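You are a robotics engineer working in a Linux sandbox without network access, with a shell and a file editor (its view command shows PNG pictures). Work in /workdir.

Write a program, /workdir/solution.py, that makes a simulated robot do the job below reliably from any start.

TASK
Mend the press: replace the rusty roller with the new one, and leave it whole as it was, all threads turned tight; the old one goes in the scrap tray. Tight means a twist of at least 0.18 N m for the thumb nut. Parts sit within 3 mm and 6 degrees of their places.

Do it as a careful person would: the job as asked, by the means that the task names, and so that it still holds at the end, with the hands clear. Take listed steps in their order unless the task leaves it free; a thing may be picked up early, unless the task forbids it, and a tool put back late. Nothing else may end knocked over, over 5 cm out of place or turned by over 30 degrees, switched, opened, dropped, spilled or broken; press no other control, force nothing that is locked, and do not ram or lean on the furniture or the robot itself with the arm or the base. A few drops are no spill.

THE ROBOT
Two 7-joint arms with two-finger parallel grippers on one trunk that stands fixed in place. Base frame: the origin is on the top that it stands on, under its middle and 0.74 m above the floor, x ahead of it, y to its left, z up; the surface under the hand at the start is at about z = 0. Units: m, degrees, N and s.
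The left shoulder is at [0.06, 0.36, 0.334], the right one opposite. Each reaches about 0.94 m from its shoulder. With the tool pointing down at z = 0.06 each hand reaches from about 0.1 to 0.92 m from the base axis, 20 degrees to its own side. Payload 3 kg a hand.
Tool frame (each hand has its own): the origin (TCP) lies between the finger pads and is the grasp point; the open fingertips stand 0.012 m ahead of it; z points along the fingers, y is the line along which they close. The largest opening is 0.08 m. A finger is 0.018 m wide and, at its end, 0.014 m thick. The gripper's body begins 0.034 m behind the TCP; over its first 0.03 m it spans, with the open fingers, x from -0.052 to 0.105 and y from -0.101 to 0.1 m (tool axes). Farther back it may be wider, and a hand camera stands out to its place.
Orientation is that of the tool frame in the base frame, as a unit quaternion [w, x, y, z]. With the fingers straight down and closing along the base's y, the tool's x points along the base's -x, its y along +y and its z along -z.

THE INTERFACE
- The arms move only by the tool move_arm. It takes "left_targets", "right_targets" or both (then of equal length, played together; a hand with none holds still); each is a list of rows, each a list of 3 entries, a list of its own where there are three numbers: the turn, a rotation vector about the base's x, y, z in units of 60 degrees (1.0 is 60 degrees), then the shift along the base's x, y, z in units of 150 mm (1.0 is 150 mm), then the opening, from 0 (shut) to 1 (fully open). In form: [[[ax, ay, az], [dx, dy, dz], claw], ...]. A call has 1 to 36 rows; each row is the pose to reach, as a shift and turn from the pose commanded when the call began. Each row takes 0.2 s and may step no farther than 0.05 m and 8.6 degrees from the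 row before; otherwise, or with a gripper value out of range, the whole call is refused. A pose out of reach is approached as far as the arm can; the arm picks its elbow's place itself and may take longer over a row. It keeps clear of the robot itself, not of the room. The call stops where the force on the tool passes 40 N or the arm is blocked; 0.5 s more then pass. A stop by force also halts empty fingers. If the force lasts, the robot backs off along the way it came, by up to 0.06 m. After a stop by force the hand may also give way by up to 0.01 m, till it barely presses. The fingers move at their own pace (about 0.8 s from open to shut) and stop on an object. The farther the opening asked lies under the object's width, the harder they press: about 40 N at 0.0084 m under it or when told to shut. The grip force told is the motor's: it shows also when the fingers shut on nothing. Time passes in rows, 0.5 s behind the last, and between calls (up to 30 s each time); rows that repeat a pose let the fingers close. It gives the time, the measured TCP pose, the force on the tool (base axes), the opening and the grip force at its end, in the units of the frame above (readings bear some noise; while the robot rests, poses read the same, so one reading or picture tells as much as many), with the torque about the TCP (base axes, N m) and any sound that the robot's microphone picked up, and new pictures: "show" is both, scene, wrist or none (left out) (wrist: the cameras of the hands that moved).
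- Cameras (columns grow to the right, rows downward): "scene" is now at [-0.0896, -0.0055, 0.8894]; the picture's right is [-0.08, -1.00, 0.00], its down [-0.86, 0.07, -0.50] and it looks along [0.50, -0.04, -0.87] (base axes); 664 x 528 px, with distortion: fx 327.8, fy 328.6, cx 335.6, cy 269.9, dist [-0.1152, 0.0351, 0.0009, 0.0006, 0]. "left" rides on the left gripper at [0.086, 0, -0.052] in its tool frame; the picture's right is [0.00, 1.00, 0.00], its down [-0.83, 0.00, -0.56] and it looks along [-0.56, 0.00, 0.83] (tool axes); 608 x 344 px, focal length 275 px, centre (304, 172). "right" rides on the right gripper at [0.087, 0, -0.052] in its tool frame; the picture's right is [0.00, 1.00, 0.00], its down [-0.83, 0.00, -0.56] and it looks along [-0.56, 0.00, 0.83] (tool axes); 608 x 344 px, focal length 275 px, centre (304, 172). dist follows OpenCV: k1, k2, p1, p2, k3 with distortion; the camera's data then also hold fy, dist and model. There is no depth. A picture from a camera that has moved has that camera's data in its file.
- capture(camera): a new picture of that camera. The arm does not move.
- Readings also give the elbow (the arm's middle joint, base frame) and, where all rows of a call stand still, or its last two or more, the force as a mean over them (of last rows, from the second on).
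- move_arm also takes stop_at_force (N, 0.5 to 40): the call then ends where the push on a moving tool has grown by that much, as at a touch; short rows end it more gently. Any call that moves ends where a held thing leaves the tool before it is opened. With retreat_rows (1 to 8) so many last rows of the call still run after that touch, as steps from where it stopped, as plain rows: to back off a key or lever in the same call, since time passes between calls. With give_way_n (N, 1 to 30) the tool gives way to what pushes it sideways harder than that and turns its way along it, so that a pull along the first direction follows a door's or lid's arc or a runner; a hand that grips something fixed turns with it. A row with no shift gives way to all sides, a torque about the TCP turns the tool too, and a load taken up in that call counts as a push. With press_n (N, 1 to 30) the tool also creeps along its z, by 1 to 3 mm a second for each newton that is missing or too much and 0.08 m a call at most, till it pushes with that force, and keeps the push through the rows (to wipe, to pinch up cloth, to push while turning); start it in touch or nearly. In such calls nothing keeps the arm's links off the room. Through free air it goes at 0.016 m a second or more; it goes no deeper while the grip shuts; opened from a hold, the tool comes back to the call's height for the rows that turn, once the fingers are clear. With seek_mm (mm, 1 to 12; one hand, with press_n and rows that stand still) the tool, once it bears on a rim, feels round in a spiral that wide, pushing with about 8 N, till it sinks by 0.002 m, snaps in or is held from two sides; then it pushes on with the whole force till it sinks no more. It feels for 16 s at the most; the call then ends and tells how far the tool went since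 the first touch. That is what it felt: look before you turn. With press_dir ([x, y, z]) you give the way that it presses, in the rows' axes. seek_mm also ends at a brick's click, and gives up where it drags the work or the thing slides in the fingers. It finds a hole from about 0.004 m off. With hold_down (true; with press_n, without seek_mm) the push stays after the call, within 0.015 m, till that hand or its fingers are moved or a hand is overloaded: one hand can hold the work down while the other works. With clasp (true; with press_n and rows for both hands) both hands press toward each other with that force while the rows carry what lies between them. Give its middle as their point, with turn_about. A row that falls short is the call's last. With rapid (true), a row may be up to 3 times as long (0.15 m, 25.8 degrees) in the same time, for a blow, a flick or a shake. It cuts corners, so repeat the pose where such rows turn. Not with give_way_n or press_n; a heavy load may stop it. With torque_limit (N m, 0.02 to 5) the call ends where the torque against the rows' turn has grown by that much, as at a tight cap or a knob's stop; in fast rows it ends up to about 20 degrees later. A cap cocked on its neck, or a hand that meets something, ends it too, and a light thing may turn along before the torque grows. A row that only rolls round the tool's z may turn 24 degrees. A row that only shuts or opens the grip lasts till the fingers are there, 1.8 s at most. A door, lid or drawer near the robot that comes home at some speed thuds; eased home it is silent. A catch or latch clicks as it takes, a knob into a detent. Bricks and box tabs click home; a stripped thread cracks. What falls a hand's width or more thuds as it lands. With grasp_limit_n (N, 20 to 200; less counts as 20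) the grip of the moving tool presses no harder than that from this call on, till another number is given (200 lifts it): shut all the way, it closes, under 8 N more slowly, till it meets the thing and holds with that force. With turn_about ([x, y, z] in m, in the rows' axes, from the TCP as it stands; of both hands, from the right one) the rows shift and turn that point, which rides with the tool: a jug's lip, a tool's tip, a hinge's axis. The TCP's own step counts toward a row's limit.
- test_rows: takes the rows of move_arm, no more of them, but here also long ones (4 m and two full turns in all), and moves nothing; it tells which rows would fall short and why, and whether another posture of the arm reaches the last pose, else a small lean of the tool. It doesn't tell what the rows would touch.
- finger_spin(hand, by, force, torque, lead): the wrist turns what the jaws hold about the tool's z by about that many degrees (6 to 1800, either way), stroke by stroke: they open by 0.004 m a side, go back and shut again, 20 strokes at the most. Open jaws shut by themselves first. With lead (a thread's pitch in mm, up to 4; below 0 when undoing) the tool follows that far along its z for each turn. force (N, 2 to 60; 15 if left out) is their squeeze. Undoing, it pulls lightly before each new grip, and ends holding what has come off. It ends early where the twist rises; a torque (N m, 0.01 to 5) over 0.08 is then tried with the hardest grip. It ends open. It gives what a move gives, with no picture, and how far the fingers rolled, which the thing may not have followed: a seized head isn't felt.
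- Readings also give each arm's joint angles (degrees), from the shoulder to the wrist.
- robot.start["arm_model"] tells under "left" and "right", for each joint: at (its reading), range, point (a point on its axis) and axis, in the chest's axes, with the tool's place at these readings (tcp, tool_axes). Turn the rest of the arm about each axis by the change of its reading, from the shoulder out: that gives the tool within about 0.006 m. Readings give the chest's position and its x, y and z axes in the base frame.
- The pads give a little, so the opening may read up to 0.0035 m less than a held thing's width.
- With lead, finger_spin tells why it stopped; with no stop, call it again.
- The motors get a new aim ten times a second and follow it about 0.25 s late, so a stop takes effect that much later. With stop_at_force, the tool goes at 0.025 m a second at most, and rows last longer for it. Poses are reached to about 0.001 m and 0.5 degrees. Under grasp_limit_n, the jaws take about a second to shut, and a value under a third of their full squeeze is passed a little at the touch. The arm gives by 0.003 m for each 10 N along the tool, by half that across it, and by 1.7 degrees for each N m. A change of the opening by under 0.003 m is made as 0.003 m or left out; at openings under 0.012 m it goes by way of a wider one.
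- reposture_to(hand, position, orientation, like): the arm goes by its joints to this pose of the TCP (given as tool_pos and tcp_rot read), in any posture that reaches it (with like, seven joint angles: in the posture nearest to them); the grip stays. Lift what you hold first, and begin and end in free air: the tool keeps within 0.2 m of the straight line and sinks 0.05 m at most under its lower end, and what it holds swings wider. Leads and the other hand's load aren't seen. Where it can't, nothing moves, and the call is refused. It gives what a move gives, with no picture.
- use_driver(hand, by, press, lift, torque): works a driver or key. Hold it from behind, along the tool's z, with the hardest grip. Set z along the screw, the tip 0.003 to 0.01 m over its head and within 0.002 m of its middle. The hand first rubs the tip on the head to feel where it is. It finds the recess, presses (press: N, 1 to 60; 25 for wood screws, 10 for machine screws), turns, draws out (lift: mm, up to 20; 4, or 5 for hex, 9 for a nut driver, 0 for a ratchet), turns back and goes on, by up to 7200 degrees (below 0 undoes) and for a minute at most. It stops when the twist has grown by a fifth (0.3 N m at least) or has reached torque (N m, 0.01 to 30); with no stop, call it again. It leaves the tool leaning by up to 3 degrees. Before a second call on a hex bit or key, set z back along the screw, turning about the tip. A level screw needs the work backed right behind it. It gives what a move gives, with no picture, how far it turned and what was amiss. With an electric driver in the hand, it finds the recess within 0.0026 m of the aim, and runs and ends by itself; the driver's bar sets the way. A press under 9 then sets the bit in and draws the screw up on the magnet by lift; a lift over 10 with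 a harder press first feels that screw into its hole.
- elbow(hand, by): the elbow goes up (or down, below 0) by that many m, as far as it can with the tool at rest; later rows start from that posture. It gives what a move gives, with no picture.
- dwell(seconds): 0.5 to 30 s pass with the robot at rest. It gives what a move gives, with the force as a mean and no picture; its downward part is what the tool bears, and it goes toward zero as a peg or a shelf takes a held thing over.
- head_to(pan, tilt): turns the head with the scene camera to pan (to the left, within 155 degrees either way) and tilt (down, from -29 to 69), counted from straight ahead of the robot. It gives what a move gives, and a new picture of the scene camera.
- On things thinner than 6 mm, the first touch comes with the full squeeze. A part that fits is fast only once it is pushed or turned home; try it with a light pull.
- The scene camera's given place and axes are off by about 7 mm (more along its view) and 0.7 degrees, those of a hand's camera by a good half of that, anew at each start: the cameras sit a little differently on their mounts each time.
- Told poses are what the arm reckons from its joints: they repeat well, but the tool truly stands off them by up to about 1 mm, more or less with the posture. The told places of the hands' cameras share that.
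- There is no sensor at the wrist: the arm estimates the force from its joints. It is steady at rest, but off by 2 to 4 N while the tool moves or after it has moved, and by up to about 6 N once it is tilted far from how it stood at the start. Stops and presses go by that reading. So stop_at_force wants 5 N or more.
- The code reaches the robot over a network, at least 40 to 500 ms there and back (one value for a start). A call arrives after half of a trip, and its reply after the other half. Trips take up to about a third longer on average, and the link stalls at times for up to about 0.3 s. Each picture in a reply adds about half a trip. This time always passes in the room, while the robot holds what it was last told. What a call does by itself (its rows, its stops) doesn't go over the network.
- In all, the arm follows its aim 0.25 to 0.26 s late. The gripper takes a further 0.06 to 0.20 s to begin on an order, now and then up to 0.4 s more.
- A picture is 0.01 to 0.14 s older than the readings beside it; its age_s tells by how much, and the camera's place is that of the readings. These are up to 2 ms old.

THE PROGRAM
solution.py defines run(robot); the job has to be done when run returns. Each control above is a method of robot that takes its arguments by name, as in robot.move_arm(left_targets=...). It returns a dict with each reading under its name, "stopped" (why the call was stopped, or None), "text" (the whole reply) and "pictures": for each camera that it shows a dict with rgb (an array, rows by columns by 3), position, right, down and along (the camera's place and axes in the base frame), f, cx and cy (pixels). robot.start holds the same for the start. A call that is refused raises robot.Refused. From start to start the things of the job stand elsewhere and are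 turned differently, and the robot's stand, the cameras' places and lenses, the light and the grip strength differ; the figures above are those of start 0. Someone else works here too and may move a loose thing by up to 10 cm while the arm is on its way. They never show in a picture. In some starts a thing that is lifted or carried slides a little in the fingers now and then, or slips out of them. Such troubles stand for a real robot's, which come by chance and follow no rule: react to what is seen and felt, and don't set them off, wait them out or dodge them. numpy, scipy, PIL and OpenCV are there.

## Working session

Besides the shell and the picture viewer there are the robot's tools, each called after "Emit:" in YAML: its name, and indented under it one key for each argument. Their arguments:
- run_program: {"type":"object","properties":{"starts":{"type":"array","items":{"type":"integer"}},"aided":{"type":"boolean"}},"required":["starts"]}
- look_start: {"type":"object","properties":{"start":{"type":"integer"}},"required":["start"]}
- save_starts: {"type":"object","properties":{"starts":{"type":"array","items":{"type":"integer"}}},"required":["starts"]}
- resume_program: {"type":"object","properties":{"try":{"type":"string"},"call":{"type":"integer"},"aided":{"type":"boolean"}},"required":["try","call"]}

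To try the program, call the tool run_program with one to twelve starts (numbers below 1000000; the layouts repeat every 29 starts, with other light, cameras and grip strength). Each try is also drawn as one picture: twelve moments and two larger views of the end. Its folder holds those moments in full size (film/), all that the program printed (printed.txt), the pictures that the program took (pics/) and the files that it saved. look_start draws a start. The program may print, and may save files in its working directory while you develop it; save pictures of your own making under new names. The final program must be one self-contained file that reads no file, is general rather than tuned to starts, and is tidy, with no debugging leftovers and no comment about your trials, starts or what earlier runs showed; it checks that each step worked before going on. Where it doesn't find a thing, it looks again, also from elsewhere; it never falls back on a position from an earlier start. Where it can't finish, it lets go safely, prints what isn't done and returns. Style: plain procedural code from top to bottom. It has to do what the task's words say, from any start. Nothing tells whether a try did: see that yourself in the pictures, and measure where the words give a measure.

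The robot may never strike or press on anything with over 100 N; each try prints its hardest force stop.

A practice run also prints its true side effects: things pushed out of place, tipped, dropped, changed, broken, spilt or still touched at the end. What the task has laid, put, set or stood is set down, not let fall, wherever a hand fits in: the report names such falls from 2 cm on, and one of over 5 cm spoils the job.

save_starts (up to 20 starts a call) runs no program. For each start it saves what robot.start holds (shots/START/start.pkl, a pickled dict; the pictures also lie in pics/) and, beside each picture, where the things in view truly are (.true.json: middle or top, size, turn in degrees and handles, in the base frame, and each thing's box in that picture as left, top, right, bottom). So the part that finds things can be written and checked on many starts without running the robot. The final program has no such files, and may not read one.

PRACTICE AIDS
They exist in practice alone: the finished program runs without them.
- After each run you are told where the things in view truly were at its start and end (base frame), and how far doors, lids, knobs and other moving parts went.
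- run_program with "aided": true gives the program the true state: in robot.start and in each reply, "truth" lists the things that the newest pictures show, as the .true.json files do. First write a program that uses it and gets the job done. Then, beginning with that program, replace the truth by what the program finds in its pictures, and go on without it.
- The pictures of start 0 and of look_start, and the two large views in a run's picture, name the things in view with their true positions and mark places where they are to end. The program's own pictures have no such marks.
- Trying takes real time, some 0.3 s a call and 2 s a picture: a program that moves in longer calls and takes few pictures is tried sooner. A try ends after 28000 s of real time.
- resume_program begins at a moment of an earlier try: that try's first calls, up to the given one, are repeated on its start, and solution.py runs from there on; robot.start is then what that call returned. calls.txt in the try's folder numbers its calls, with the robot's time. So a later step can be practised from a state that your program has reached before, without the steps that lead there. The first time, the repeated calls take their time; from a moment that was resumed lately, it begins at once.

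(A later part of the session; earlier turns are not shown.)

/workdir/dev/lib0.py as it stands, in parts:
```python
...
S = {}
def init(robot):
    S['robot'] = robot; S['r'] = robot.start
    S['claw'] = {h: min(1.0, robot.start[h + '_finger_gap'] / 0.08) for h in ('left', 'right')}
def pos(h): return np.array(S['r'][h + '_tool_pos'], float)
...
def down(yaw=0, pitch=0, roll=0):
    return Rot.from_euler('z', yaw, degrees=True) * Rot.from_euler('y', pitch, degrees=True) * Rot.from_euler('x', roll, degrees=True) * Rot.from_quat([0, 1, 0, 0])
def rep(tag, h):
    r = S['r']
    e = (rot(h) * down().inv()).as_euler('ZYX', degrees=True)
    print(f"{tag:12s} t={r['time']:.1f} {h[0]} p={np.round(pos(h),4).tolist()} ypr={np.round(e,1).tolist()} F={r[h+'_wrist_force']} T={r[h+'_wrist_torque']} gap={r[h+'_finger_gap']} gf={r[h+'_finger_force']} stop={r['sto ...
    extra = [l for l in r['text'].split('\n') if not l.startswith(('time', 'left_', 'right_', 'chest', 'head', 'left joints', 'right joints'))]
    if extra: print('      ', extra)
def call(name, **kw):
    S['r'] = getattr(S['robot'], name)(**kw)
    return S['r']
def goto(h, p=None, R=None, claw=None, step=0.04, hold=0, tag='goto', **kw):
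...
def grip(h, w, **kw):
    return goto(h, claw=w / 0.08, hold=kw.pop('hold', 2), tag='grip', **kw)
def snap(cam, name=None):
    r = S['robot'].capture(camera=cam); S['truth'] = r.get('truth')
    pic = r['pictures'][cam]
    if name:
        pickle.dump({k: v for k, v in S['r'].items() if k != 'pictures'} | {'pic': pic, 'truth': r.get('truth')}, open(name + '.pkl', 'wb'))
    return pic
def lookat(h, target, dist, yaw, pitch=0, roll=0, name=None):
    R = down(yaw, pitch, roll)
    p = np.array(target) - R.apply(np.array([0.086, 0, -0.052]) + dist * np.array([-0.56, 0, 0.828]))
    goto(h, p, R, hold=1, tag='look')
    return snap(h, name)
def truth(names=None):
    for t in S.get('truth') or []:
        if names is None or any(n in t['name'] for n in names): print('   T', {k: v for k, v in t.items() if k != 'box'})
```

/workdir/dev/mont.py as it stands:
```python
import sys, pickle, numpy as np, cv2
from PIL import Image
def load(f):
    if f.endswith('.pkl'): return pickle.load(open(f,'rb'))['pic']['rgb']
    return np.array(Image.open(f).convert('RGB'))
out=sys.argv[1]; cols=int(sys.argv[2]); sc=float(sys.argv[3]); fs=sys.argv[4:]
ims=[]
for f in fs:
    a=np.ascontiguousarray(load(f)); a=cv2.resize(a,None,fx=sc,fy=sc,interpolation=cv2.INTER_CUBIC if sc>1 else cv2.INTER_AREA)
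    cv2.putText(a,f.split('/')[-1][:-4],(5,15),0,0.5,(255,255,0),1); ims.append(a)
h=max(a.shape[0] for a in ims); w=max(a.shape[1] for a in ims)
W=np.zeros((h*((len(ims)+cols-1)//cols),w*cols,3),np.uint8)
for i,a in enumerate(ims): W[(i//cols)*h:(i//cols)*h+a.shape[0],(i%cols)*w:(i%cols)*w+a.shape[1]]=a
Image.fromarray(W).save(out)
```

Emit:
resume_program:
  try: "runs/004_start0"
  call: 26
  aided: true

```text
start 0: the program ran to its end; ended at 235 s after 9 calls; force stops 0; side effects: press nut1 is still touched; picture: runs/005_start0/film.png
truly, at the start (base frame, m): new roller middle [0.305, -0.24, 0.025], turned -90.0 degrees; top cover middle [0.355, 0.0, 0.156], turned -90.0 degrees; press scrap top [0.44, 0.23, 0.013], turned -90.0 degrees; leaflet middle [0.618, 0.27, 0.133], turned -90.0 degrees; scrap tray middle [0.44, 0.23, 0.023], turned -90.0 degrees
truly, at the end (base frame, m): new roller middle [0.305, -0.24, 0.025], turned -90.0 degrees; bearing block middle [0.355, -0.06, 0.12], turned -90.0 degrees; top plate middle [0.355, 0.0, 0.145], turned -90.0 degrees; top cover middle [0.255, 0.24, 0.034], turned -90.0 degrees; thumb nut middle [0.375, 0.06, 0.147], turned -90.0 degrees; thumb nut middle [0.335, -0.06, 0.158], turned -90.0 degrees; rusty roller middle [0.354, 0.0, 0.102], turned -90.0 degrees; press scrap top [0.44, 0.23, 0.013], turned -90.0 degrees; press crank middle [0.355, -0.012, 0.062], turned to 0.0 degrees (shut 0.0, open 360.0); die press frame middle [0.355, 0.0, 0.081], turned -90.0 degrees; project board middle [0.355, 0.0, 0.008], turned -90.0 degrees; scrap tray middle [0.44, 0.23, 0.023], turned -90.0 degrees; leaflet middle [0.618, 0.27, 0.133], turned -90.0 degrees
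truly, parts that move: press crank turns from 0 (shut) to 360 (open) degrees: -0 at the start, -0 to -0 on the way, 0 at the end
goto         t=38.8 r p=[0.3349, -0.0604, 0.1898] ypr=[90.0, 0.2, -0.1] F=[1.3, -0.3, -1.5] T=[0.06, 0.19, 0.02] gap=0.0395 gf=0.0 stop=None j=[34.9, -10.2, 13.1, 154.0, 3.6, 36.1, -45.1]
goto         t=41.1 r p=[0.335, -0.0601, 0.1531] ypr=[90.0, -0.2, -0.1] F=[0.3, -0.4, 0.4] T=[0.02, 0.07, 0.09] gap=0.0395 gf=0.0 stop=None j=[34.4, -4.3, 13.4, 155.0, 2.3, 28.9, -44.2]
spin         t=105.2 r p=[0.3353, -0.0599, 0.1547] ypr=[89.8, -0.6, 0.5] F=[-0.8, -1.1, -1.2] T=[0.22, 0.01, 0.13] gap=0.0412 gf=0.0 stop=None j=[29.7, -4.6, 18.2, 154.9, 4.6, 29.4, -46.0]
       ['fingers rolled: -720.0', 'strokes: 6']
   T {'name': 'thumb nut', 'centre': [0.335, -0.06, 0.149], 'size': [0.027, 0.027, 0.016], 'yaw': -90.0, 'tilt': 0, 'foot_top_z': [0.141, 0.157]}
spin         t=171.3 r p=[0.3352, -0.0599, 0.1567] ypr=[90.2, -0.6, 0.7] F=[0.9, 0.3, -0.2] T=[-0.05, 0.07, 0.03] gap=0.0414 gf=0.0 stop=None j=[28.0, -4.9, 20.0, 154.7, 5.2, 30.1, -46.8]
       ['fingers rolled: -720.0', 'strokes: 6']
   T {'name': 'thumb nut', 'centre': [0.335, -0.06, 0.151], 'size': [0.027, 0.027, 0.016], 'yaw': -90.0, 'tilt': 0, 'foot_top_z': [0.143, 0.159]}
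spin         t=234.6 r p=[0.335, -0.0599, 0.1631] ypr=[90.5, -0.5, 1.3] F=[1.4, 0.3, -0.5] T=[-0.03, 0.29, 0.01] gap=0.0263 gf=26.8 stop=it has come off its thread and is still held j=[28.5, -5.9, 19.4, 154.3, 6.2, 31.9, -47.9]
       ['fingers rolled: -720.0', 'strokes: 6', 'stopped: it has come off its thread and is still held']
   T {'name': 'thumb nut', 'centre': [0.335, -0.06, 0.158], 'size': [0.027, 0.027, 0.016], 'yaw': -90.0, 'tilt': 0, 'foot_top_z': [0.15, 0.167]}
```

```bash
cd /workdir/dev; tail -3 ../runs/005_start0/calls.txt; cat > e4.py <<'EOF'
def run(robot):
    init(robot)
    c = np.array([0.355, 0.0, 0.0])
    h = 'right'
    S['claw'][h] = 0.0
    n = c + [-0.02, -0.06, 0]
    goto(h, n + [0, 0, 0.20], down(90), step=0.01, hold=1)
    snap(h, 'e0'); truth(['nut'])
    goto(h, n + [0, 0, 0.23], down(90), hold=1)
    p = c + [-0.11, -0.04, 0]
    goto(h, c + [0, -0.04, 0.23])
    p = c + [0.0, 0.16, 0]
    p = c + [-0.02, 0.20, 0]
    goto(h, p + [0, 0, 0.23], down(90))
    goto(h, p + [0, 0, 0.035], down(90))
    goto(h, p + [0, 0, 0.015], down(90), stop_at_force=6, step=0.003)
    grip(h, 0.04)
    goto(h, p + [0, 0, 0.23], down(90))
    snap(h, 'e1'); truth(['nut'])
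    n = c + [0.02, 0.06, 0]
    goto(h, n + [0, 0, 0.23], down(90), claw=0.5, hold=1)
    goto(h, n + [0, 0, 0.153], down(90), hold=1, stop_at_force=8)
    for i in range(3):
        t = time.time()
        r = call('finger_spin', hand=h, by=-1800, lead=-1.0)
        rep('spin', h); print('real', time.time() - t)
        snap(h, 'e%d' % (i + 2)); truth(['nut'])
        if r[h + '_finger_force'] > 3: break
EOF
cat lib0.py e4.py > ../solution.py
```

```text
33 171.4 s capture
34 234.6 s finger_spin
35 234.7 s capture
```

Emit:
resume_program:
  try: "runs/005_start0"
  call: 35
  aided: true

```text
start 0: the program ran to its end; ended at 423 s after 18 calls; force stops 0; side effects: press nut0 is still touched; picture: runs/006_start0/film.png
truly, at the start (base frame, m): new roller middle [0.305, -0.24, 0.025], turned -90.0 degrees; top cover middle [0.355, 0.0, 0.156], turned -90.0 degrees; press scrap top [0.44, 0.23, 0.013], turned -90.0 degrees; leaflet middle [0.618, 0.27, 0.133], turned -90.0 degrees; scrap tray middle [0.44, 0.23, 0.023], turned -90.0 degrees
truly, at the end (base frame, m): new roller middle [0.305, -0.24, 0.025], turned -90.0 degrees; bearing block middle [0.354, 0.06, 0.12], turned -90.0 degrees; top plate middle [0.355, 0.0, 0.145], turned -90.0 degrees; top cover middle [0.254, 0.241, 0.034], turned -90.0 degrees; thumb nut middle [0.374, 0.06, 0.158], turned -82.0 degrees; thumb nut middle [0.334, 0.199, 0.017], turned -90.0 degrees; rusty roller middle [0.354, 0.0, 0.102], turned -90.0 degrees; press scrap top [0.44, 0.23, 0.013], turned -90.0 degrees; press crank middle [0.355, -0.012, 0.062], turned to 0.0 degrees (shut 0.0, open 360.0); die press frame middle [0.355, 0.0, 0.081], turned -90.0 degrees; project board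 middle [0.355, 0.0, 0.008], turned -90.0 degrees; scrap tray middle [0.44, 0.23, 0.023], turned -90.0 degrees; leaflet middle [0.618, 0.27, 0.133], turned -90.0 degrees
truly, parts that move: press crank turns from 0 (shut) to 360 (open) degrees: -0 at the start, -0 to -0 on the way, 0 at the end
 gap=0.0403 gf=0.0 stop=None j=[38.8, 21.2, 27.3, 108.4, -12.2, 53.1, -18.1]
   T {'name': 'thumb nut', 'centre': [0.375, 0.06, 0.147], 'size': [0.027, 0.027, 0.016], 'yaw': -90.0, 'tilt': 0, 'foot_top_z': [0.139, 0.155]}
   T {'name': 'thumb nut', 'centre': [0.335, 0.199, 0.017], 'size': [0.027, 0.027, 0.016], 'yaw': -90.0, 'tilt': 0, 'foot_top_z': [0.009, 0.025]}
goto         t=248.9 r p=[0.3757, 0.0598, 0.2292] ypr=[90.0, -0.1, -0.1] F=[0.8, 0.5, -0.5] T=[-0.09, 0.19, 0.08] gap=0.0403 gf=0.0 stop=None j=[27.3, 4.3, 26.0, 130.2, -2.7, 45.8, -35.0]
goto         t=252.8 r p=[0.3749, 0.0602, 0.1534] ypr=[90.0, 0.0, -0.2] F=[-0.5, -0.1, -0.3] T=[0.01, 0.0, 0.08] gap=0.0403 gf=0.0 stop=None j=[28.5, 13.4, 24.2, 132.3, -9.6, 35.8, -30.1]
spin         t=317.9 r p=[0.3752, 0.0603, 0.1554] ypr=[-79.7, -0.5, 0.4] F=[0.4, -0.7, -0.8] T=[0.06, 0.13, -0.04] gap=0.0414 gf=0.1 stop=None j=[-6.4, 23.8, 59.1, 130.7, -32.6, 41.4, -204.3]
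       ['fingers rolled: -910.0', 'strokes: 6']
real 110.28313159942627
   T {'name': 'thumb nut', 'centre': [0.375, 0.06, 0.15], 'size': [0.027, 0.027, 0.016], 'yaw': 100.0, 'tilt': 0, 'foot_top_z': [0.142, 0.158]}
   T {'name': 'thumb nut', 'centre': [0.335, 0.199, 0.017], 'size': [0.027, 0.027, 0.016], 'yaw': -90.0, 'tilt': 0, 'foot_top_z': [0.009, 0.025]}
spin         t=391.8 r p=[0.3748, 0.0602, 0.1579] ypr=[-79.5, -0.5, 1.0] F=[0.7, -0.4, -0.9] T=[0.01, 0.21, 0.04] gap=0.0414 gf=0.1 stop=None j=[-8.6, 24.7, 61.5, 130.8, -34.9, 42.0, -202.7]
       ['fingers rolled: -900.0', 'strokes: 6']
real 89.11281704902649
   T {'name': 'thumb nut', 'centre': [0.374, 0.06, 0.152], 'size': [0.027, 0.027, 0.016], 'yaw': -81.0, 'tilt': 0, 'foot_top_z': [0.144, 0.16]}
   T {'name': 'thumb nut', 'centre': [0.334, 0.199, 0.017], 'size': [0.027, 0.027, 0.016], 'yaw': -90.0, 'tilt': 0, 'foot_top_z': [0.009, 0.025]}
spin         t=422.9 r p=[0.3746, 0.0601, 0.1633] ypr=[-79.6, -0.7, 0.6] F=[0.7, -1.0, -1.3] T=[0.0, 0.21, 0.08] gap=0.0266 gf=17.9 stop=it has come off its thread and is still held j=[-11.8, 26.4, 65.1, 130.2, -36.8, 44.3, -201.4]
       ['fingers rolled: -360.0', 'strokes: 3', 'stopped: it has come off its thread and is still held']
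real 41.51292562484741
   T {'name': 'thumb nut', 'centre': [0.374, 0.06, 0.158], 'size': [0.027, 0.027, 0.016], 'yaw': -82.0, 'tilt': 0, 'foot_top_z': [0.15, 0.166]}
   T {'name': 'thumb nut', 'centre': [0.334, 0.199, 0.017], 'size': [0.027, 0.027, 0.016], 'yaw': -90.0, 'tilt': 0, 'foot_top_z': [0.009, 0.025]}
```

```bash
cd /workdir/dev; tail -1 ../runs/006_start0/calls.txt; cat > e5.py <<'EOF'
def run(robot):
    init(robot)
    c = np.array([0.355, 0.0, 0.0])
    h = 'right'
    S['claw'][h] = 0.0
    n = c + [0.02, 0.06, 0]
    goto(h, n + [0, 0, 0.20], step=0.01, hold=1)
    goto(h, n + [0, 0, 0.23], down(180))
    goto(h, n + [0, 0, 0.23], down(90))
    p = c + [-0.02, 0.28, 0]
    goto(h, p + [0, 0, 0.23], down(90))
    goto(h, p + [0, 0, 0.035], down(90))
    goto(h, p + [0, 0, 0.015], down(90), stop_at_force=6, step=0.003)
    grip(h, 0.04)
    goto(h, p + [0, 0, 0.23], down(90))
    for i, y in enumerate([0, 90]):
        lookat(h, c + [0, 0, 0.14], 0.15, y, name='f%d' % i)
    goto(h, c + [0, 0, 0.2], down(90))
    goto(h, c + [0, 0, 0.153], down(90), hold=1, stop_at_force=8)
    grip(h, 0)
    snap(h, 'f2')
    goto(h, c + [0, 0, 0.18], down(90), step=0.005, hold=1)
    snap(h, 'f3'); truth(['plate', 'block'])
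    goto(h, c + [0, 0, 0.23], down(90))
    p = c + [0.14, -0.2, 0]
    goto(h, p + [0, 0, 0.23], down(90))
    p = c + [0.11, -0.2, 0]
    goto(h, p + [0, 0, 0.045], down(90))
    goto(h, p + [0, 0, 0.02], down(90), stop_at_force=6, step=0.003)
    grip(h, 0.06)
    goto(h, p + [0, 0, 0.23], down(90))
    for i, y in enumerate([0, 45, 90, 135, 180]):
        lookat(h, c + [0, 0, 0.125], 0.17, y, name='g%d' % i)
    truth(['plate', 'block', 'roller', 'frame'])
    goto(h, c + [0, 0, 0.25], down(90))
EOF
cat lib0.py e5.py > ../solution.py
```

```text
53 423.0 s capture
```

Emit:
resume_program:
  try: "runs/006_start0"
  call: 53
  aided: true

```text
start 0: the program ran to its end; ended at 481 s after 35 calls; force stops 0; side effects: none; picture: runs/007_start0/film.png
truly, at the start (base frame, m): new roller middle [0.305, -0.24, 0.025], turned -90.0 degrees; top cover middle [0.355, 0.0, 0.156], turned -90.0 degrees; press scrap top [0.44, 0.23, 0.013], turned -90.0 degrees; leaflet middle [0.618, 0.27, 0.133], turned -90.0 degrees; scrap tray middle [0.44, 0.23, 0.023], turned -90.0 degrees
truly, at the end (base frame, m): new roller middle [0.305, -0.24, 0.025], turned -90.0 degrees; bearing block middle [0.354, 0.06, 0.12], turned -90.0 degrees; bearing block middle [0.354, -0.06, 0.12], turned -90.0 degrees; top plate middle [0.465, -0.201, 0.022], turned -90.0 degrees; top cover middle [0.254, 0.241, 0.034], turned -90.0 degrees; thumb nut middle [0.334, 0.279, 0.017], turned 65.0 degrees; thumb nut middle [0.334, 0.199, 0.017], turned -90.0 degrees; rusty roller middle [0.354, 0.0, 0.102], turned -90.0 degrees; press scrap top [0.44, 0.23, 0.013], turned -90.0 degrees; press crank middle [0.355, -0.012, 0.062], turned to 0.0 degrees (shut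 0.0, open 360.0); die press frame middle [0.355, 0.0, 0.081], turned -90.0 degrees; project board middle [0.355, 0.0, 0.008], turned -90.0 degrees; scrap tray middle [0.44, 0.23, 0.023], turned -90.0 degrees; leaflet middle [0.618, 0.27, 0.133], turned -90.0 degrees
truly, parts that move: press crank turns from 0 (shut) to 360 (open) degrees: 0 at the start, 0 to 0 on the way, 0 at the end
 the tool changed by as much as was asked; the commanded pose now lies on the row's line, as far along as the tool got"]
grip         t=464.1 r p=[0.4653, -0.201, 0.03] ypr=[89.8, 0.0, 0.0] F=[1.3, -0.3, -0.7] T=[0.06, 0.24, 0.12] gap=0.0594 gf=0.1 stop=None j=[10.1, 21.9, 8.3, 147.0, -15.2, 11.7, -57.3]
goto         t=465.9 r p=[0.4644, -0.1996, 0.2297] ypr=[89.8, 0.0, 0.0] F=[0.4, 0.1, -0.3] T=[-0.04, 0.2, 0.02] gap=0.0594 gf=0.1 stop=None j=[4.2, -11.0, 17.7, 147.2, 4.8, 43.4, -71.8]
look         t=469.1 r p=[0.3465, 0.0001, 0.2145] ypr=[0.2, -0.2, 0.1] F=[1.4, -1.9, 0.7] T=[0.26, 0.21, -0.01] gap=0.0594 gf=0.0 stop=None j=[6.8, -6.6, 45.0, 143.4, 6.9, 41.2, 46.3]
look         t=471.3 r p=[0.3489, -0.0063, 0.2136] ypr=[44.9, -0.0, -0.3] F=[-0.9, 0.2, -0.7] T=[0.01, 0.04, 0.1] gap=0.0594 gf=0.1 stop=None j=[10.8, -6.6, 40.3, 143.9, 6.2, 41.3, 1.3]
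look         t=473.5 r p=[0.3549, -0.0094, 0.2133] ypr=[90.2, 0.2, 0.1] F=[0.5, -0.5, -0.4] T=[0.1, 0.07, 0.03] gap=0.0594 gf=0.0 stop=None j=[14.2, -5.8, 36.0, 143.5, 5.0, 41.5, -43.9]
look         t=475.7 r p=[0.3609, -0.0067, 0.2143] ypr=[135.0, 0.1, -0.0] F=[0.3, -0.8, -0.3] T=[0.11, 0.17, -0.01] gap=0.0594 gf=0.0 stop=None j=[17.0, -4.8, 32.7, 142.7, 3.8, 41.3, -88.2]
look         t=477.9 r p=[0.3645, 0.0005, 0.214] ypr=[-179.8, 0.0, 0.0] F=[0.6, 0.2, -0.8] T=[0.04, 0.19, -0.02] gap=0.0594 gf=0.0 stop=None j=[19.4, -3.1, 30.5, 141.2, 2.3, 41.6, -132.1]
   T {'name': 'new roller', 'centre': [0.305, -0.24, 0.025], 'size': [0.138, 0.032, 0.032], 'yaw': -90.0, 'tilt': 11, 'foot_top_z': [0.006, 0.044]}
   T {'name': 'bearing block', 'centre': [0.354, 0.06, 0.12], 'size': [0.021, 0.024, 0.022], 'yaw': -90.0, 'tilt': 0, 'foot_top_z': [0.109, 0.131]}
   T {'name': 'bearing block', 'centre': [0.354, -0.06, 0.12], 'size': [0.021, 0.024, 0.022], 'yaw': -90.0, 'tilt': 0, 'foot_top_z': [0.109, 0.131]}
   T {'name': 'top plate', 'centre': [0.465, -0.201, 0.022], 'size': [0.144, 0.064, 0.026], 'yaw': -90.0, 'tilt': 0, 'foot_top_z': [0.009, 0.035]}
   T {'name': 'rusty roller', 'centre': [0.354, 0.0, 0.102], 'size': [0.138, 0.032, 0.032], 'yaw': -90.0, 'tilt': 11, 'foot_top_z': [0.083, 0.121]}
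   T {'name': 'die press frame', 'centre': [0.355, 0.0, 0.081], 'size': [0.15, 0.12, 0.144], 'yaw': -90.0, 'tilt': 0, 'foot_top_z': [0.009, 0.153]}
goto         t=481.0 r p=[0.3551, -0.0001, 0.2503] ypr=[89.7, -0.3, 0.0] F=[0.3, -0.7, 1.1] T=[0.16, 0.18, 0.0] gap=0.0594 gf=0.0 stop=None j=[12.2, -9.8, 38.2, 140.5, 8.5, 47.3, -45.4]
```

```bash
cd /workdir; R=runs/007_start0; tail -1 $R/calls.txt; python3 dev/mont.py v/m.png 2 1.4 $R/f[13].pkl $R/g[0124].pkl
```

```text
88 481.0 s move_arm
```

View /workdir/v/m.png

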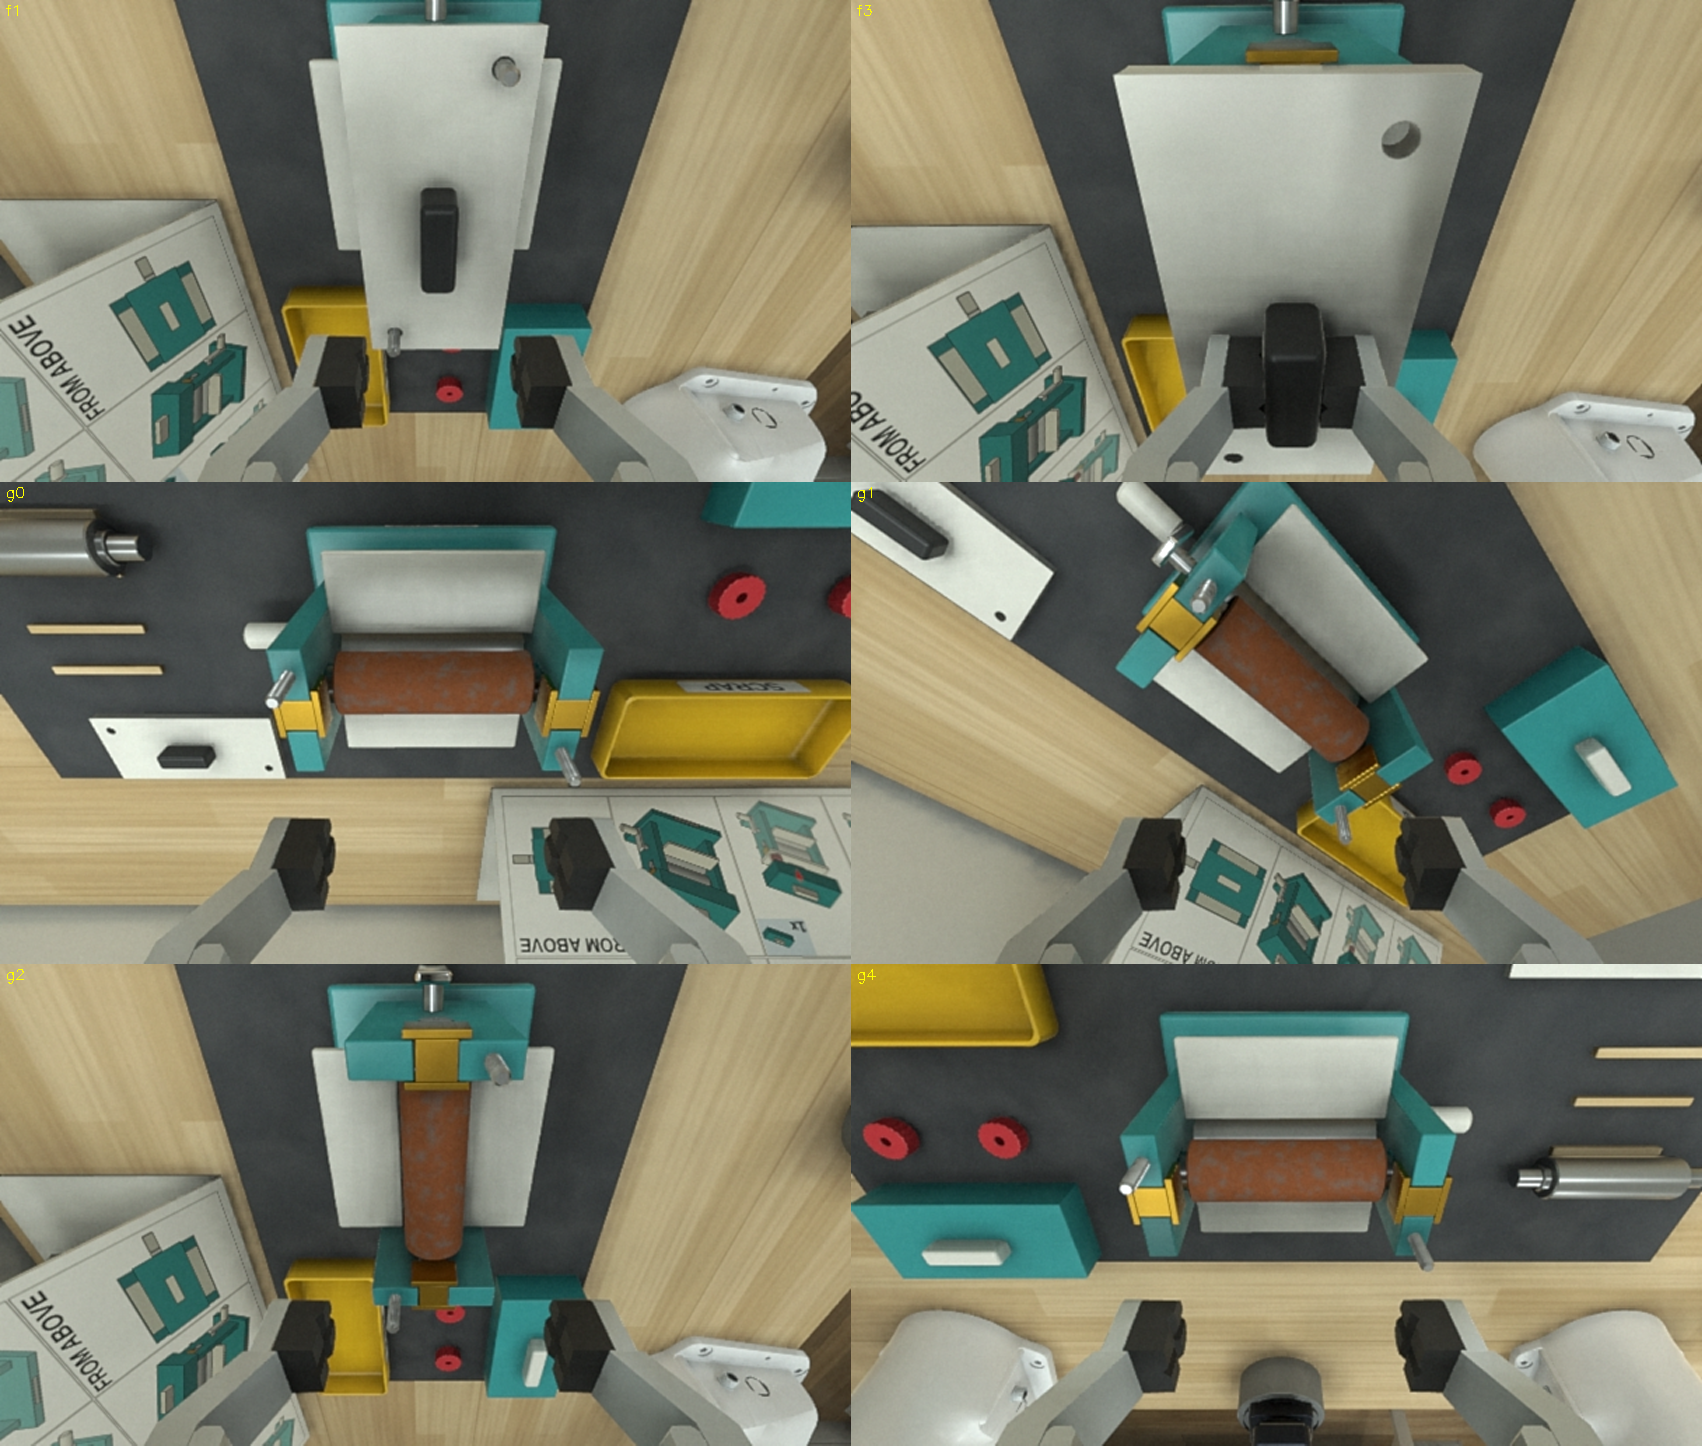

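```bash
cd /workdir/dev && cat > e6.py <<'EOF'
def run(robot):
    init(robot)
    c = np.array([0.355, 0.0, 0.0])
    h = 'right'
    for k, (s, p) in enumerate([(-1, [0.11, -0.05, 0]), (1, [0.0, -0.24, 0])]):
        p = c + ([-0.12, 0.12, 0] if s > 0 else [-0.05, 0.17, 0])
        b = c + [0, 0.06 * s, 0]
        goto(h, b + [0, 0, 0.2], down(0), claw=0.45)
        goto(h, b + [0, 0, 0.15], down(0), hold=1)
        goto(h, b + [0, 0, 0.1325], down(0), hold=1, stop_at_force=8)
        snap(h, 'h%d0' % k)
        grip(h, 0)
        snap(h, 'h%d1' % k)
        goto(h, b + [0, 0, 0.17], down(0), step=0.005, hold=1)
        snap(h, 'h%d2' % k); truth(['block'])
        goto(h, b + [0, 0, 0.23], down(0))
        p = c + ([-0.02, 0.24, 0] if s > 0 else [0.13, 0.06, 0])
        p = c + ([-0.02, 0.24, 0] if s > 0 else [0.2, -0.15, 0])
        goto(h, p + [0, 0, 0.23], down(90 if s > 0 else 0))
        goto(h, p + [0, 0, 0.045])
        goto(h, p + [0, 0, 0.01], stop_at_force=6, step=0.003)
        grip(h, 0.036)
        goto(h, pos(h) + [0, 0, 0.05]); snap(h, 'h%d3' % k); truth(['block'])
        goto(h, p + [0, 0, 0.23])
    goto(h, c + [0, 0, 0.2], down(90), claw=0.7)
    snap(h, 'i0')
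    goto(h, c + [0, 0, 0.125], down(90), hold=1)
    goto(h, c + [0, 0, 0.104], down(90), hold=1, stop_at_force=8)
    grip(h, 0)
    snap(h, 'i1')
    goto(h, c + [0, 0, 0.17], down(90), step=0.008, hold=1)
    snap(h, 'i2'); truth(['rusty'])
    goto(h, c + [0, 0, 0.23], down(90))
    p = np.array([0.44, 0.23, 0])
    goto(h, p + [0, 0, 0.23], down(90))
    goto(h, p + [0, 0, 0.05], down(90))
    goto(h, p + [0, 0, 0.02], stop_at_force=6, step=0.003)
    grip(h, 0.04)
    snap(h, 'i3'); truth(['rusty', 'scrap'])
    goto(h, p + [0, 0, 0.23], down(90))
    for i, y in enumerate([0, 45, 90, 135, 180]):
        lookat(h, c + [0, 0, 0.125], 0.17, y, name='j%d' % i)
    goto(h, c + [0, 0, 0.25], down(90))
EOF
cat lib0.py e6.py > ../solution.py
```

```text
(no output)
```

Emit:
resume_program:
  try: "runs/007_start0"
  call: 88
  aided: true

```text
start 0: the program ran to its end; ended at 562 s after 58 calls; force stops 0; side effects: none; picture: runs/008_start0/film.png
truly, at the start (base frame, m): new roller middle [0.305, -0.24, 0.025], turned -90.0 degrees; top cover middle [0.355, 0.0, 0.156], turned -90.0 degrees; press scrap top [0.44, 0.23, 0.013], turned -90.0 degrees; leaflet middle [0.618, 0.27, 0.133], turned -90.0 degrees; scrap tray middle [0.44, 0.23, 0.023], turned -90.0 degrees
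truly, at the end (base frame, m): new roller middle [0.305, -0.24, 0.025], turned -90.0 degrees; bearing block middle [0.334, 0.238, 0.02], turned 0.0 degrees; top plate middle [0.465, -0.2, 0.022], turned -90.0 degrees; top cover middle [0.254, 0.241, 0.034], turned -90.0 degrees; thumb nut middle [0.334, 0.28, 0.017], turned 88.0 degrees; thumb nut middle [0.334, 0.199, 0.017], turned -90.0 degrees; rusty roller middle [0.44, 0.23, 0.029], turned -90.0 degrees; press scrap top [0.44, 0.23, 0.013], turned -90.0 degrees; press crank middle [0.355, -0.012, 0.062], turned to 0.0 degrees (shut 0.0, open 360.0); die press frame middle [0.355, 0.0, 0.081], turned -90.0 degrees; project board middle [0.355, 0.0, 0.008], turned -90.0 degrees; scrap tray middle [0.44, 0.23, 0.023], turned -90.0 degrees; leaflet middle [0.618, 0.27, 0.133], turned -90.0 degrees
truly, parts that move: press crank turns from 0 (shut) to 360 (open) degrees: 0 at the start, 0 to 0 on the way, 0 at the end
F=[0.9, -1.2, -4.3] T=[0.12, 0.15, 0.01] gap=0.0311 gf=39.5 stop=None j=[25.8, 58.3, 40.0, 86.0, -43.9, 52.2, -9.8]
goto         t=542.5 r p=[0.4408, 0.2302, 0.0313] ypr=[89.9, 0.2, -0.0] F=[1.4, -0.1, -2.8] T=[0.08, 0.32, 0.08] gap=0.0311 gf=39.9 stop=stopped in row 9 (right hand): the force on the tool changed by as much as was asked; the commanded pose now lies on the row's line, as far along as the tool got j=[26.7, 60.3, 38.7, 84.8, -44.4, 51.0, -9.8]
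       ["stopped in row 9 (right hand): the force on the tool changed by as much as was asked; the commanded pose now lies on the row's line, as far along as the tool got"]
grip         t=543.9 r p=[0.4408, 0.2302, 0.0313] ypr=[89.9, 0.2, -0.0] F=[1.7, 0.2, -0.4] T=[0.05, 0.35, 0.05] gap=0.04 gf=0.1 stop=None j=[26.7, 60.3, 38.7, 84.8, -44.4, 51.0, -9.8]
   T {'name': 'rusty roller', 'centre': [0.44, 0.23, 0.029], 'size': [0.138, 0.032, 0.032], 'yaw': -90.0, 'tilt': 11, 'foot_top_z': [0.01, 0.048]}
   T {'name': 'press scrap', 'top': [0.44, 0.23, 0.013], 'size': [0.174, 0.074], 'yaw': -90.0}
   T {'name': 'scrap tray', 'centre': [0.44, 0.23, 0.023], 'size': [0.18, 0.08, 0.028], 'yaw': -90.0, 'tilt': 0, 'foot_top_z': [0.009, 0.037]}
goto         t=545.7 r p=[0.4391, 0.23, 0.2296] ypr=[89.8, 0.2, -0.0] F=[-0.1, -0.4, -0.8] T=[0.06, 0.12, 0.0] gap=0.04 gf=0.1 stop=None j=[20.7, 43.4, 48.9, 85.7, -34.4, 66.7, -14.2]
look         t=549.6 r p=[0.3463, -0.0003, 0.2142] ypr=[0.1, -0.3, 0.3] F=[0.4, 0.3, -0.4] T=[-0.07, 0.16, 0.03] gap=0.04 gf=0.1 stop=None j=[2.8, -7.3, 49.1, 143.7, 8.3, 40.9, 45.4]
look         t=551.8 r p=[0.3476, -0.0058, 0.2136] ypr=[45.0, -0.1, -0.3] F=[-0.2, -0.8, -1.4] T=[0.1, 0.16, 0.04] gap=0.04 gf=0.1 stop=None j=[7.4, -7.1, 44.0, 144.1, 7.0, 41.2, 0.9]
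look         t=554.0 r p=[0.3556, -0.0091, 0.2133] ypr=[90.1, 0.1, 0.1] F=[-0.3, -0.2, -0.7] T=[0.06, 0.09, 0.05] gap=0.04 gf=0.1 stop=None j=[11.1, -6.0, 39.1, 143.5, 5.6, 41.3, -44.3]
look         t=556.2 r p=[0.3611, -0.0065, 0.2141] ypr=[135.1, 0.1, 0.1] F=[-0.5, -2.1, 0.1] T=[0.2, -0.04, 0.01] gap=0.04 gf=0.1 stop=None j=[14.2, -4.7, 35.6, 142.5, 3.9, 41.5, -88.4]
look         t=558.4 r p=[0.3644, -0.0005, 0.2132] ypr=[180.0, 0.1, -0.1] F=[1.1, -0.6, -0.2] T=[0.03, 0.18, -0.01] gap=0.04 gf=0.1 stop=None j=[16.7, -3.4, 33.2, 141.4, 2.8, 41.3, -132.4]
goto         t=561.6 r p=[0.3548, 0.0001, 0.2509] ypr=[89.5, 0.0, 0.0] F=[0.3, -0.3, -0.6] T=[0.14, 0.17, -0.02] gap=0.04 gf=0.1 stop=None j=[8.2, -10.3, 42.3, 140.3, 9.4, 47.7, -45.8]
```

```bash
cd /workdir; R=runs/008_start0; tail -1 $R/calls.txt; grep -v "^ *\[" $R/printed.txt | head -44 | sed 's/ j=.*//; s/T=\[[^]]*\]//; s/; the comm.*//' | cut -c1-170 | grep -E "grip|  T|stopped"; python3 dev/mont.py v/m.png 2 1.4 $R/h0[023].pkl $R/i2.pkl $R/j[0124].pkl
```

```text
146 561.6 s move_arm
grip         t=487.0 r p=[0.3555, -0.0597, 0.1325] ypr=[-0.2, 0.0, 0.2] F=[0.7, -2.4, -1.6]  gap=0.0199 gf=40.2 stop=None
   T {'name': 'bearing block', 'centre': [0.354, 0.06, 0.12], 'size': [0.021, 0.024, 0.022], 'yaw': -90.0, 'tilt': 0, 'foot_top_z': [0.109, 0.131]}
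   T {'name': 'bearing block', 'centre': [0.354, -0.06, 0.157], 'size': [0.021, 0.024, 0.022], 'yaw': -90.0, 'tilt': 0, 'foot_top_z': [0.146, 0.168]}
goto         t=498.2 r p=[0.5557, -0.1492, 0.0235] ypr=[-0.1, 0.0, 0.0] F=[0.0, -0.7, -0.1]  gap=0.0199 gf=40.5 stop=stopped in row 9 (right hand): the force on the tool 
grip         t=499.8 r p=[0.5556, -0.1496, 0.0235] ypr=[-0.1, 0.0, 0.0] F=[-0.2, -0.3, -0.4]  gap=0.0361 gf=0.1 stop=None
   T {'name': 'bearing block', 'centre': [0.554, -0.15, 0.011], 'size': [0.021, 0.024, 0.022], 'yaw': -90.0, 'tilt': 0, 'foot_top_z': [0.0, 0.022]}
   T {'name': 'woodblock', 'centre': [0.325, -0.5, 0.012], 'size': [0.07, 0.042, 0.024], 'yaw': -85.0, 'tilt': 0, 'foot_top_z': [0.0, 0.024]}
grip         t=509.2 r p=[0.3557, 0.0602, 0.1323] ypr=[-0.1, 0.1, -0.0] F=[1.4, -1.1, 0.4]  gap=0.0199 gf=40.3 stop=None
   T {'name': 'bearing block', 'centre': [0.353, 0.06, 0.158], 'size': [0.021, 0.024, 0.022], 'yaw': -90.0, 'tilt': 0, 'foot_top_z': [0.147, 0.169]}
   T {'name': 'bearing block', 'centre': [0.554, -0.15, 0.011], 'size': [0.021, 0.024, 0.022], 'yaw': -90.0, 'tilt': 0, 'foot_top_z': [0.0, 0.022]}
goto         t=519.6 r p=[0.3353, 0.2393, 0.0323] ypr=[90.0, -0.1, 0.2] F=[0.4, -1.1, 0.1]  gap=0.0199 gf=39.8 stop=stopped in row 6 (right hand): the force on the tool c
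grip         t=521.2 r p=[0.3343, 0.2395, 0.0324] ypr=[90.0, -0.1, 0.2] F=[1.2, -1.2, -0.6]  gap=0.0361 gf=0.2 stop=None
   T {'name': 'bearing block', 'centre': [0.334, 0.238, 0.02], 'size': [0.021, 0.024, 0.022], 'yaw': 0.0, 'tilt': 0, 'foot_top_z': [0.009, 0.031]}
grip         t=531.3 r p=[0.3545, 0.0005, 0.104] ypr=[89.8, 0.2, -0.0] F=[0.9, -0.9, 0.8]  gap=0.0311 gf=40.2 stop=None
   T {'name': 'rusty roller', 'centre': [0.354, -0.001, 0.168], 'size': [0.138, 0.032, 0.032], 'yaw': -90.0, 'tilt': 11, 'foot_top_z': [0.149, 0.186]}
goto         t=542.5 r p=[0.4408, 0.2302, 0.0313] ypr=[89.9, 0.2, -0.0] F=[1.4, -0.1, -2.8]  gap=0.0311 gf=39.9 stop=stopped in row 9 (right hand): the force on the tool 
grip         t=543.9 r p=[0.4408, 0.2302, 0.0313] ypr=[89.9, 0.2, -0.0] F=[1.7, 0.2, -0.4]  gap=0.04 gf=0.1 stop=None
   T {'name': 'rusty roller', 'centre': [0.44, 0.23, 0.029], 'size': [0.138, 0.032, 0.032], 'yaw': -90.0, 'tilt': 11, 'foot_top_z': [0.01, 0.048]}
   T {'name': 'press scrap', 'top': [0.44, 0.23, 0.013], 'size': [0.174, 0.074], 'yaw': -90.0}
```

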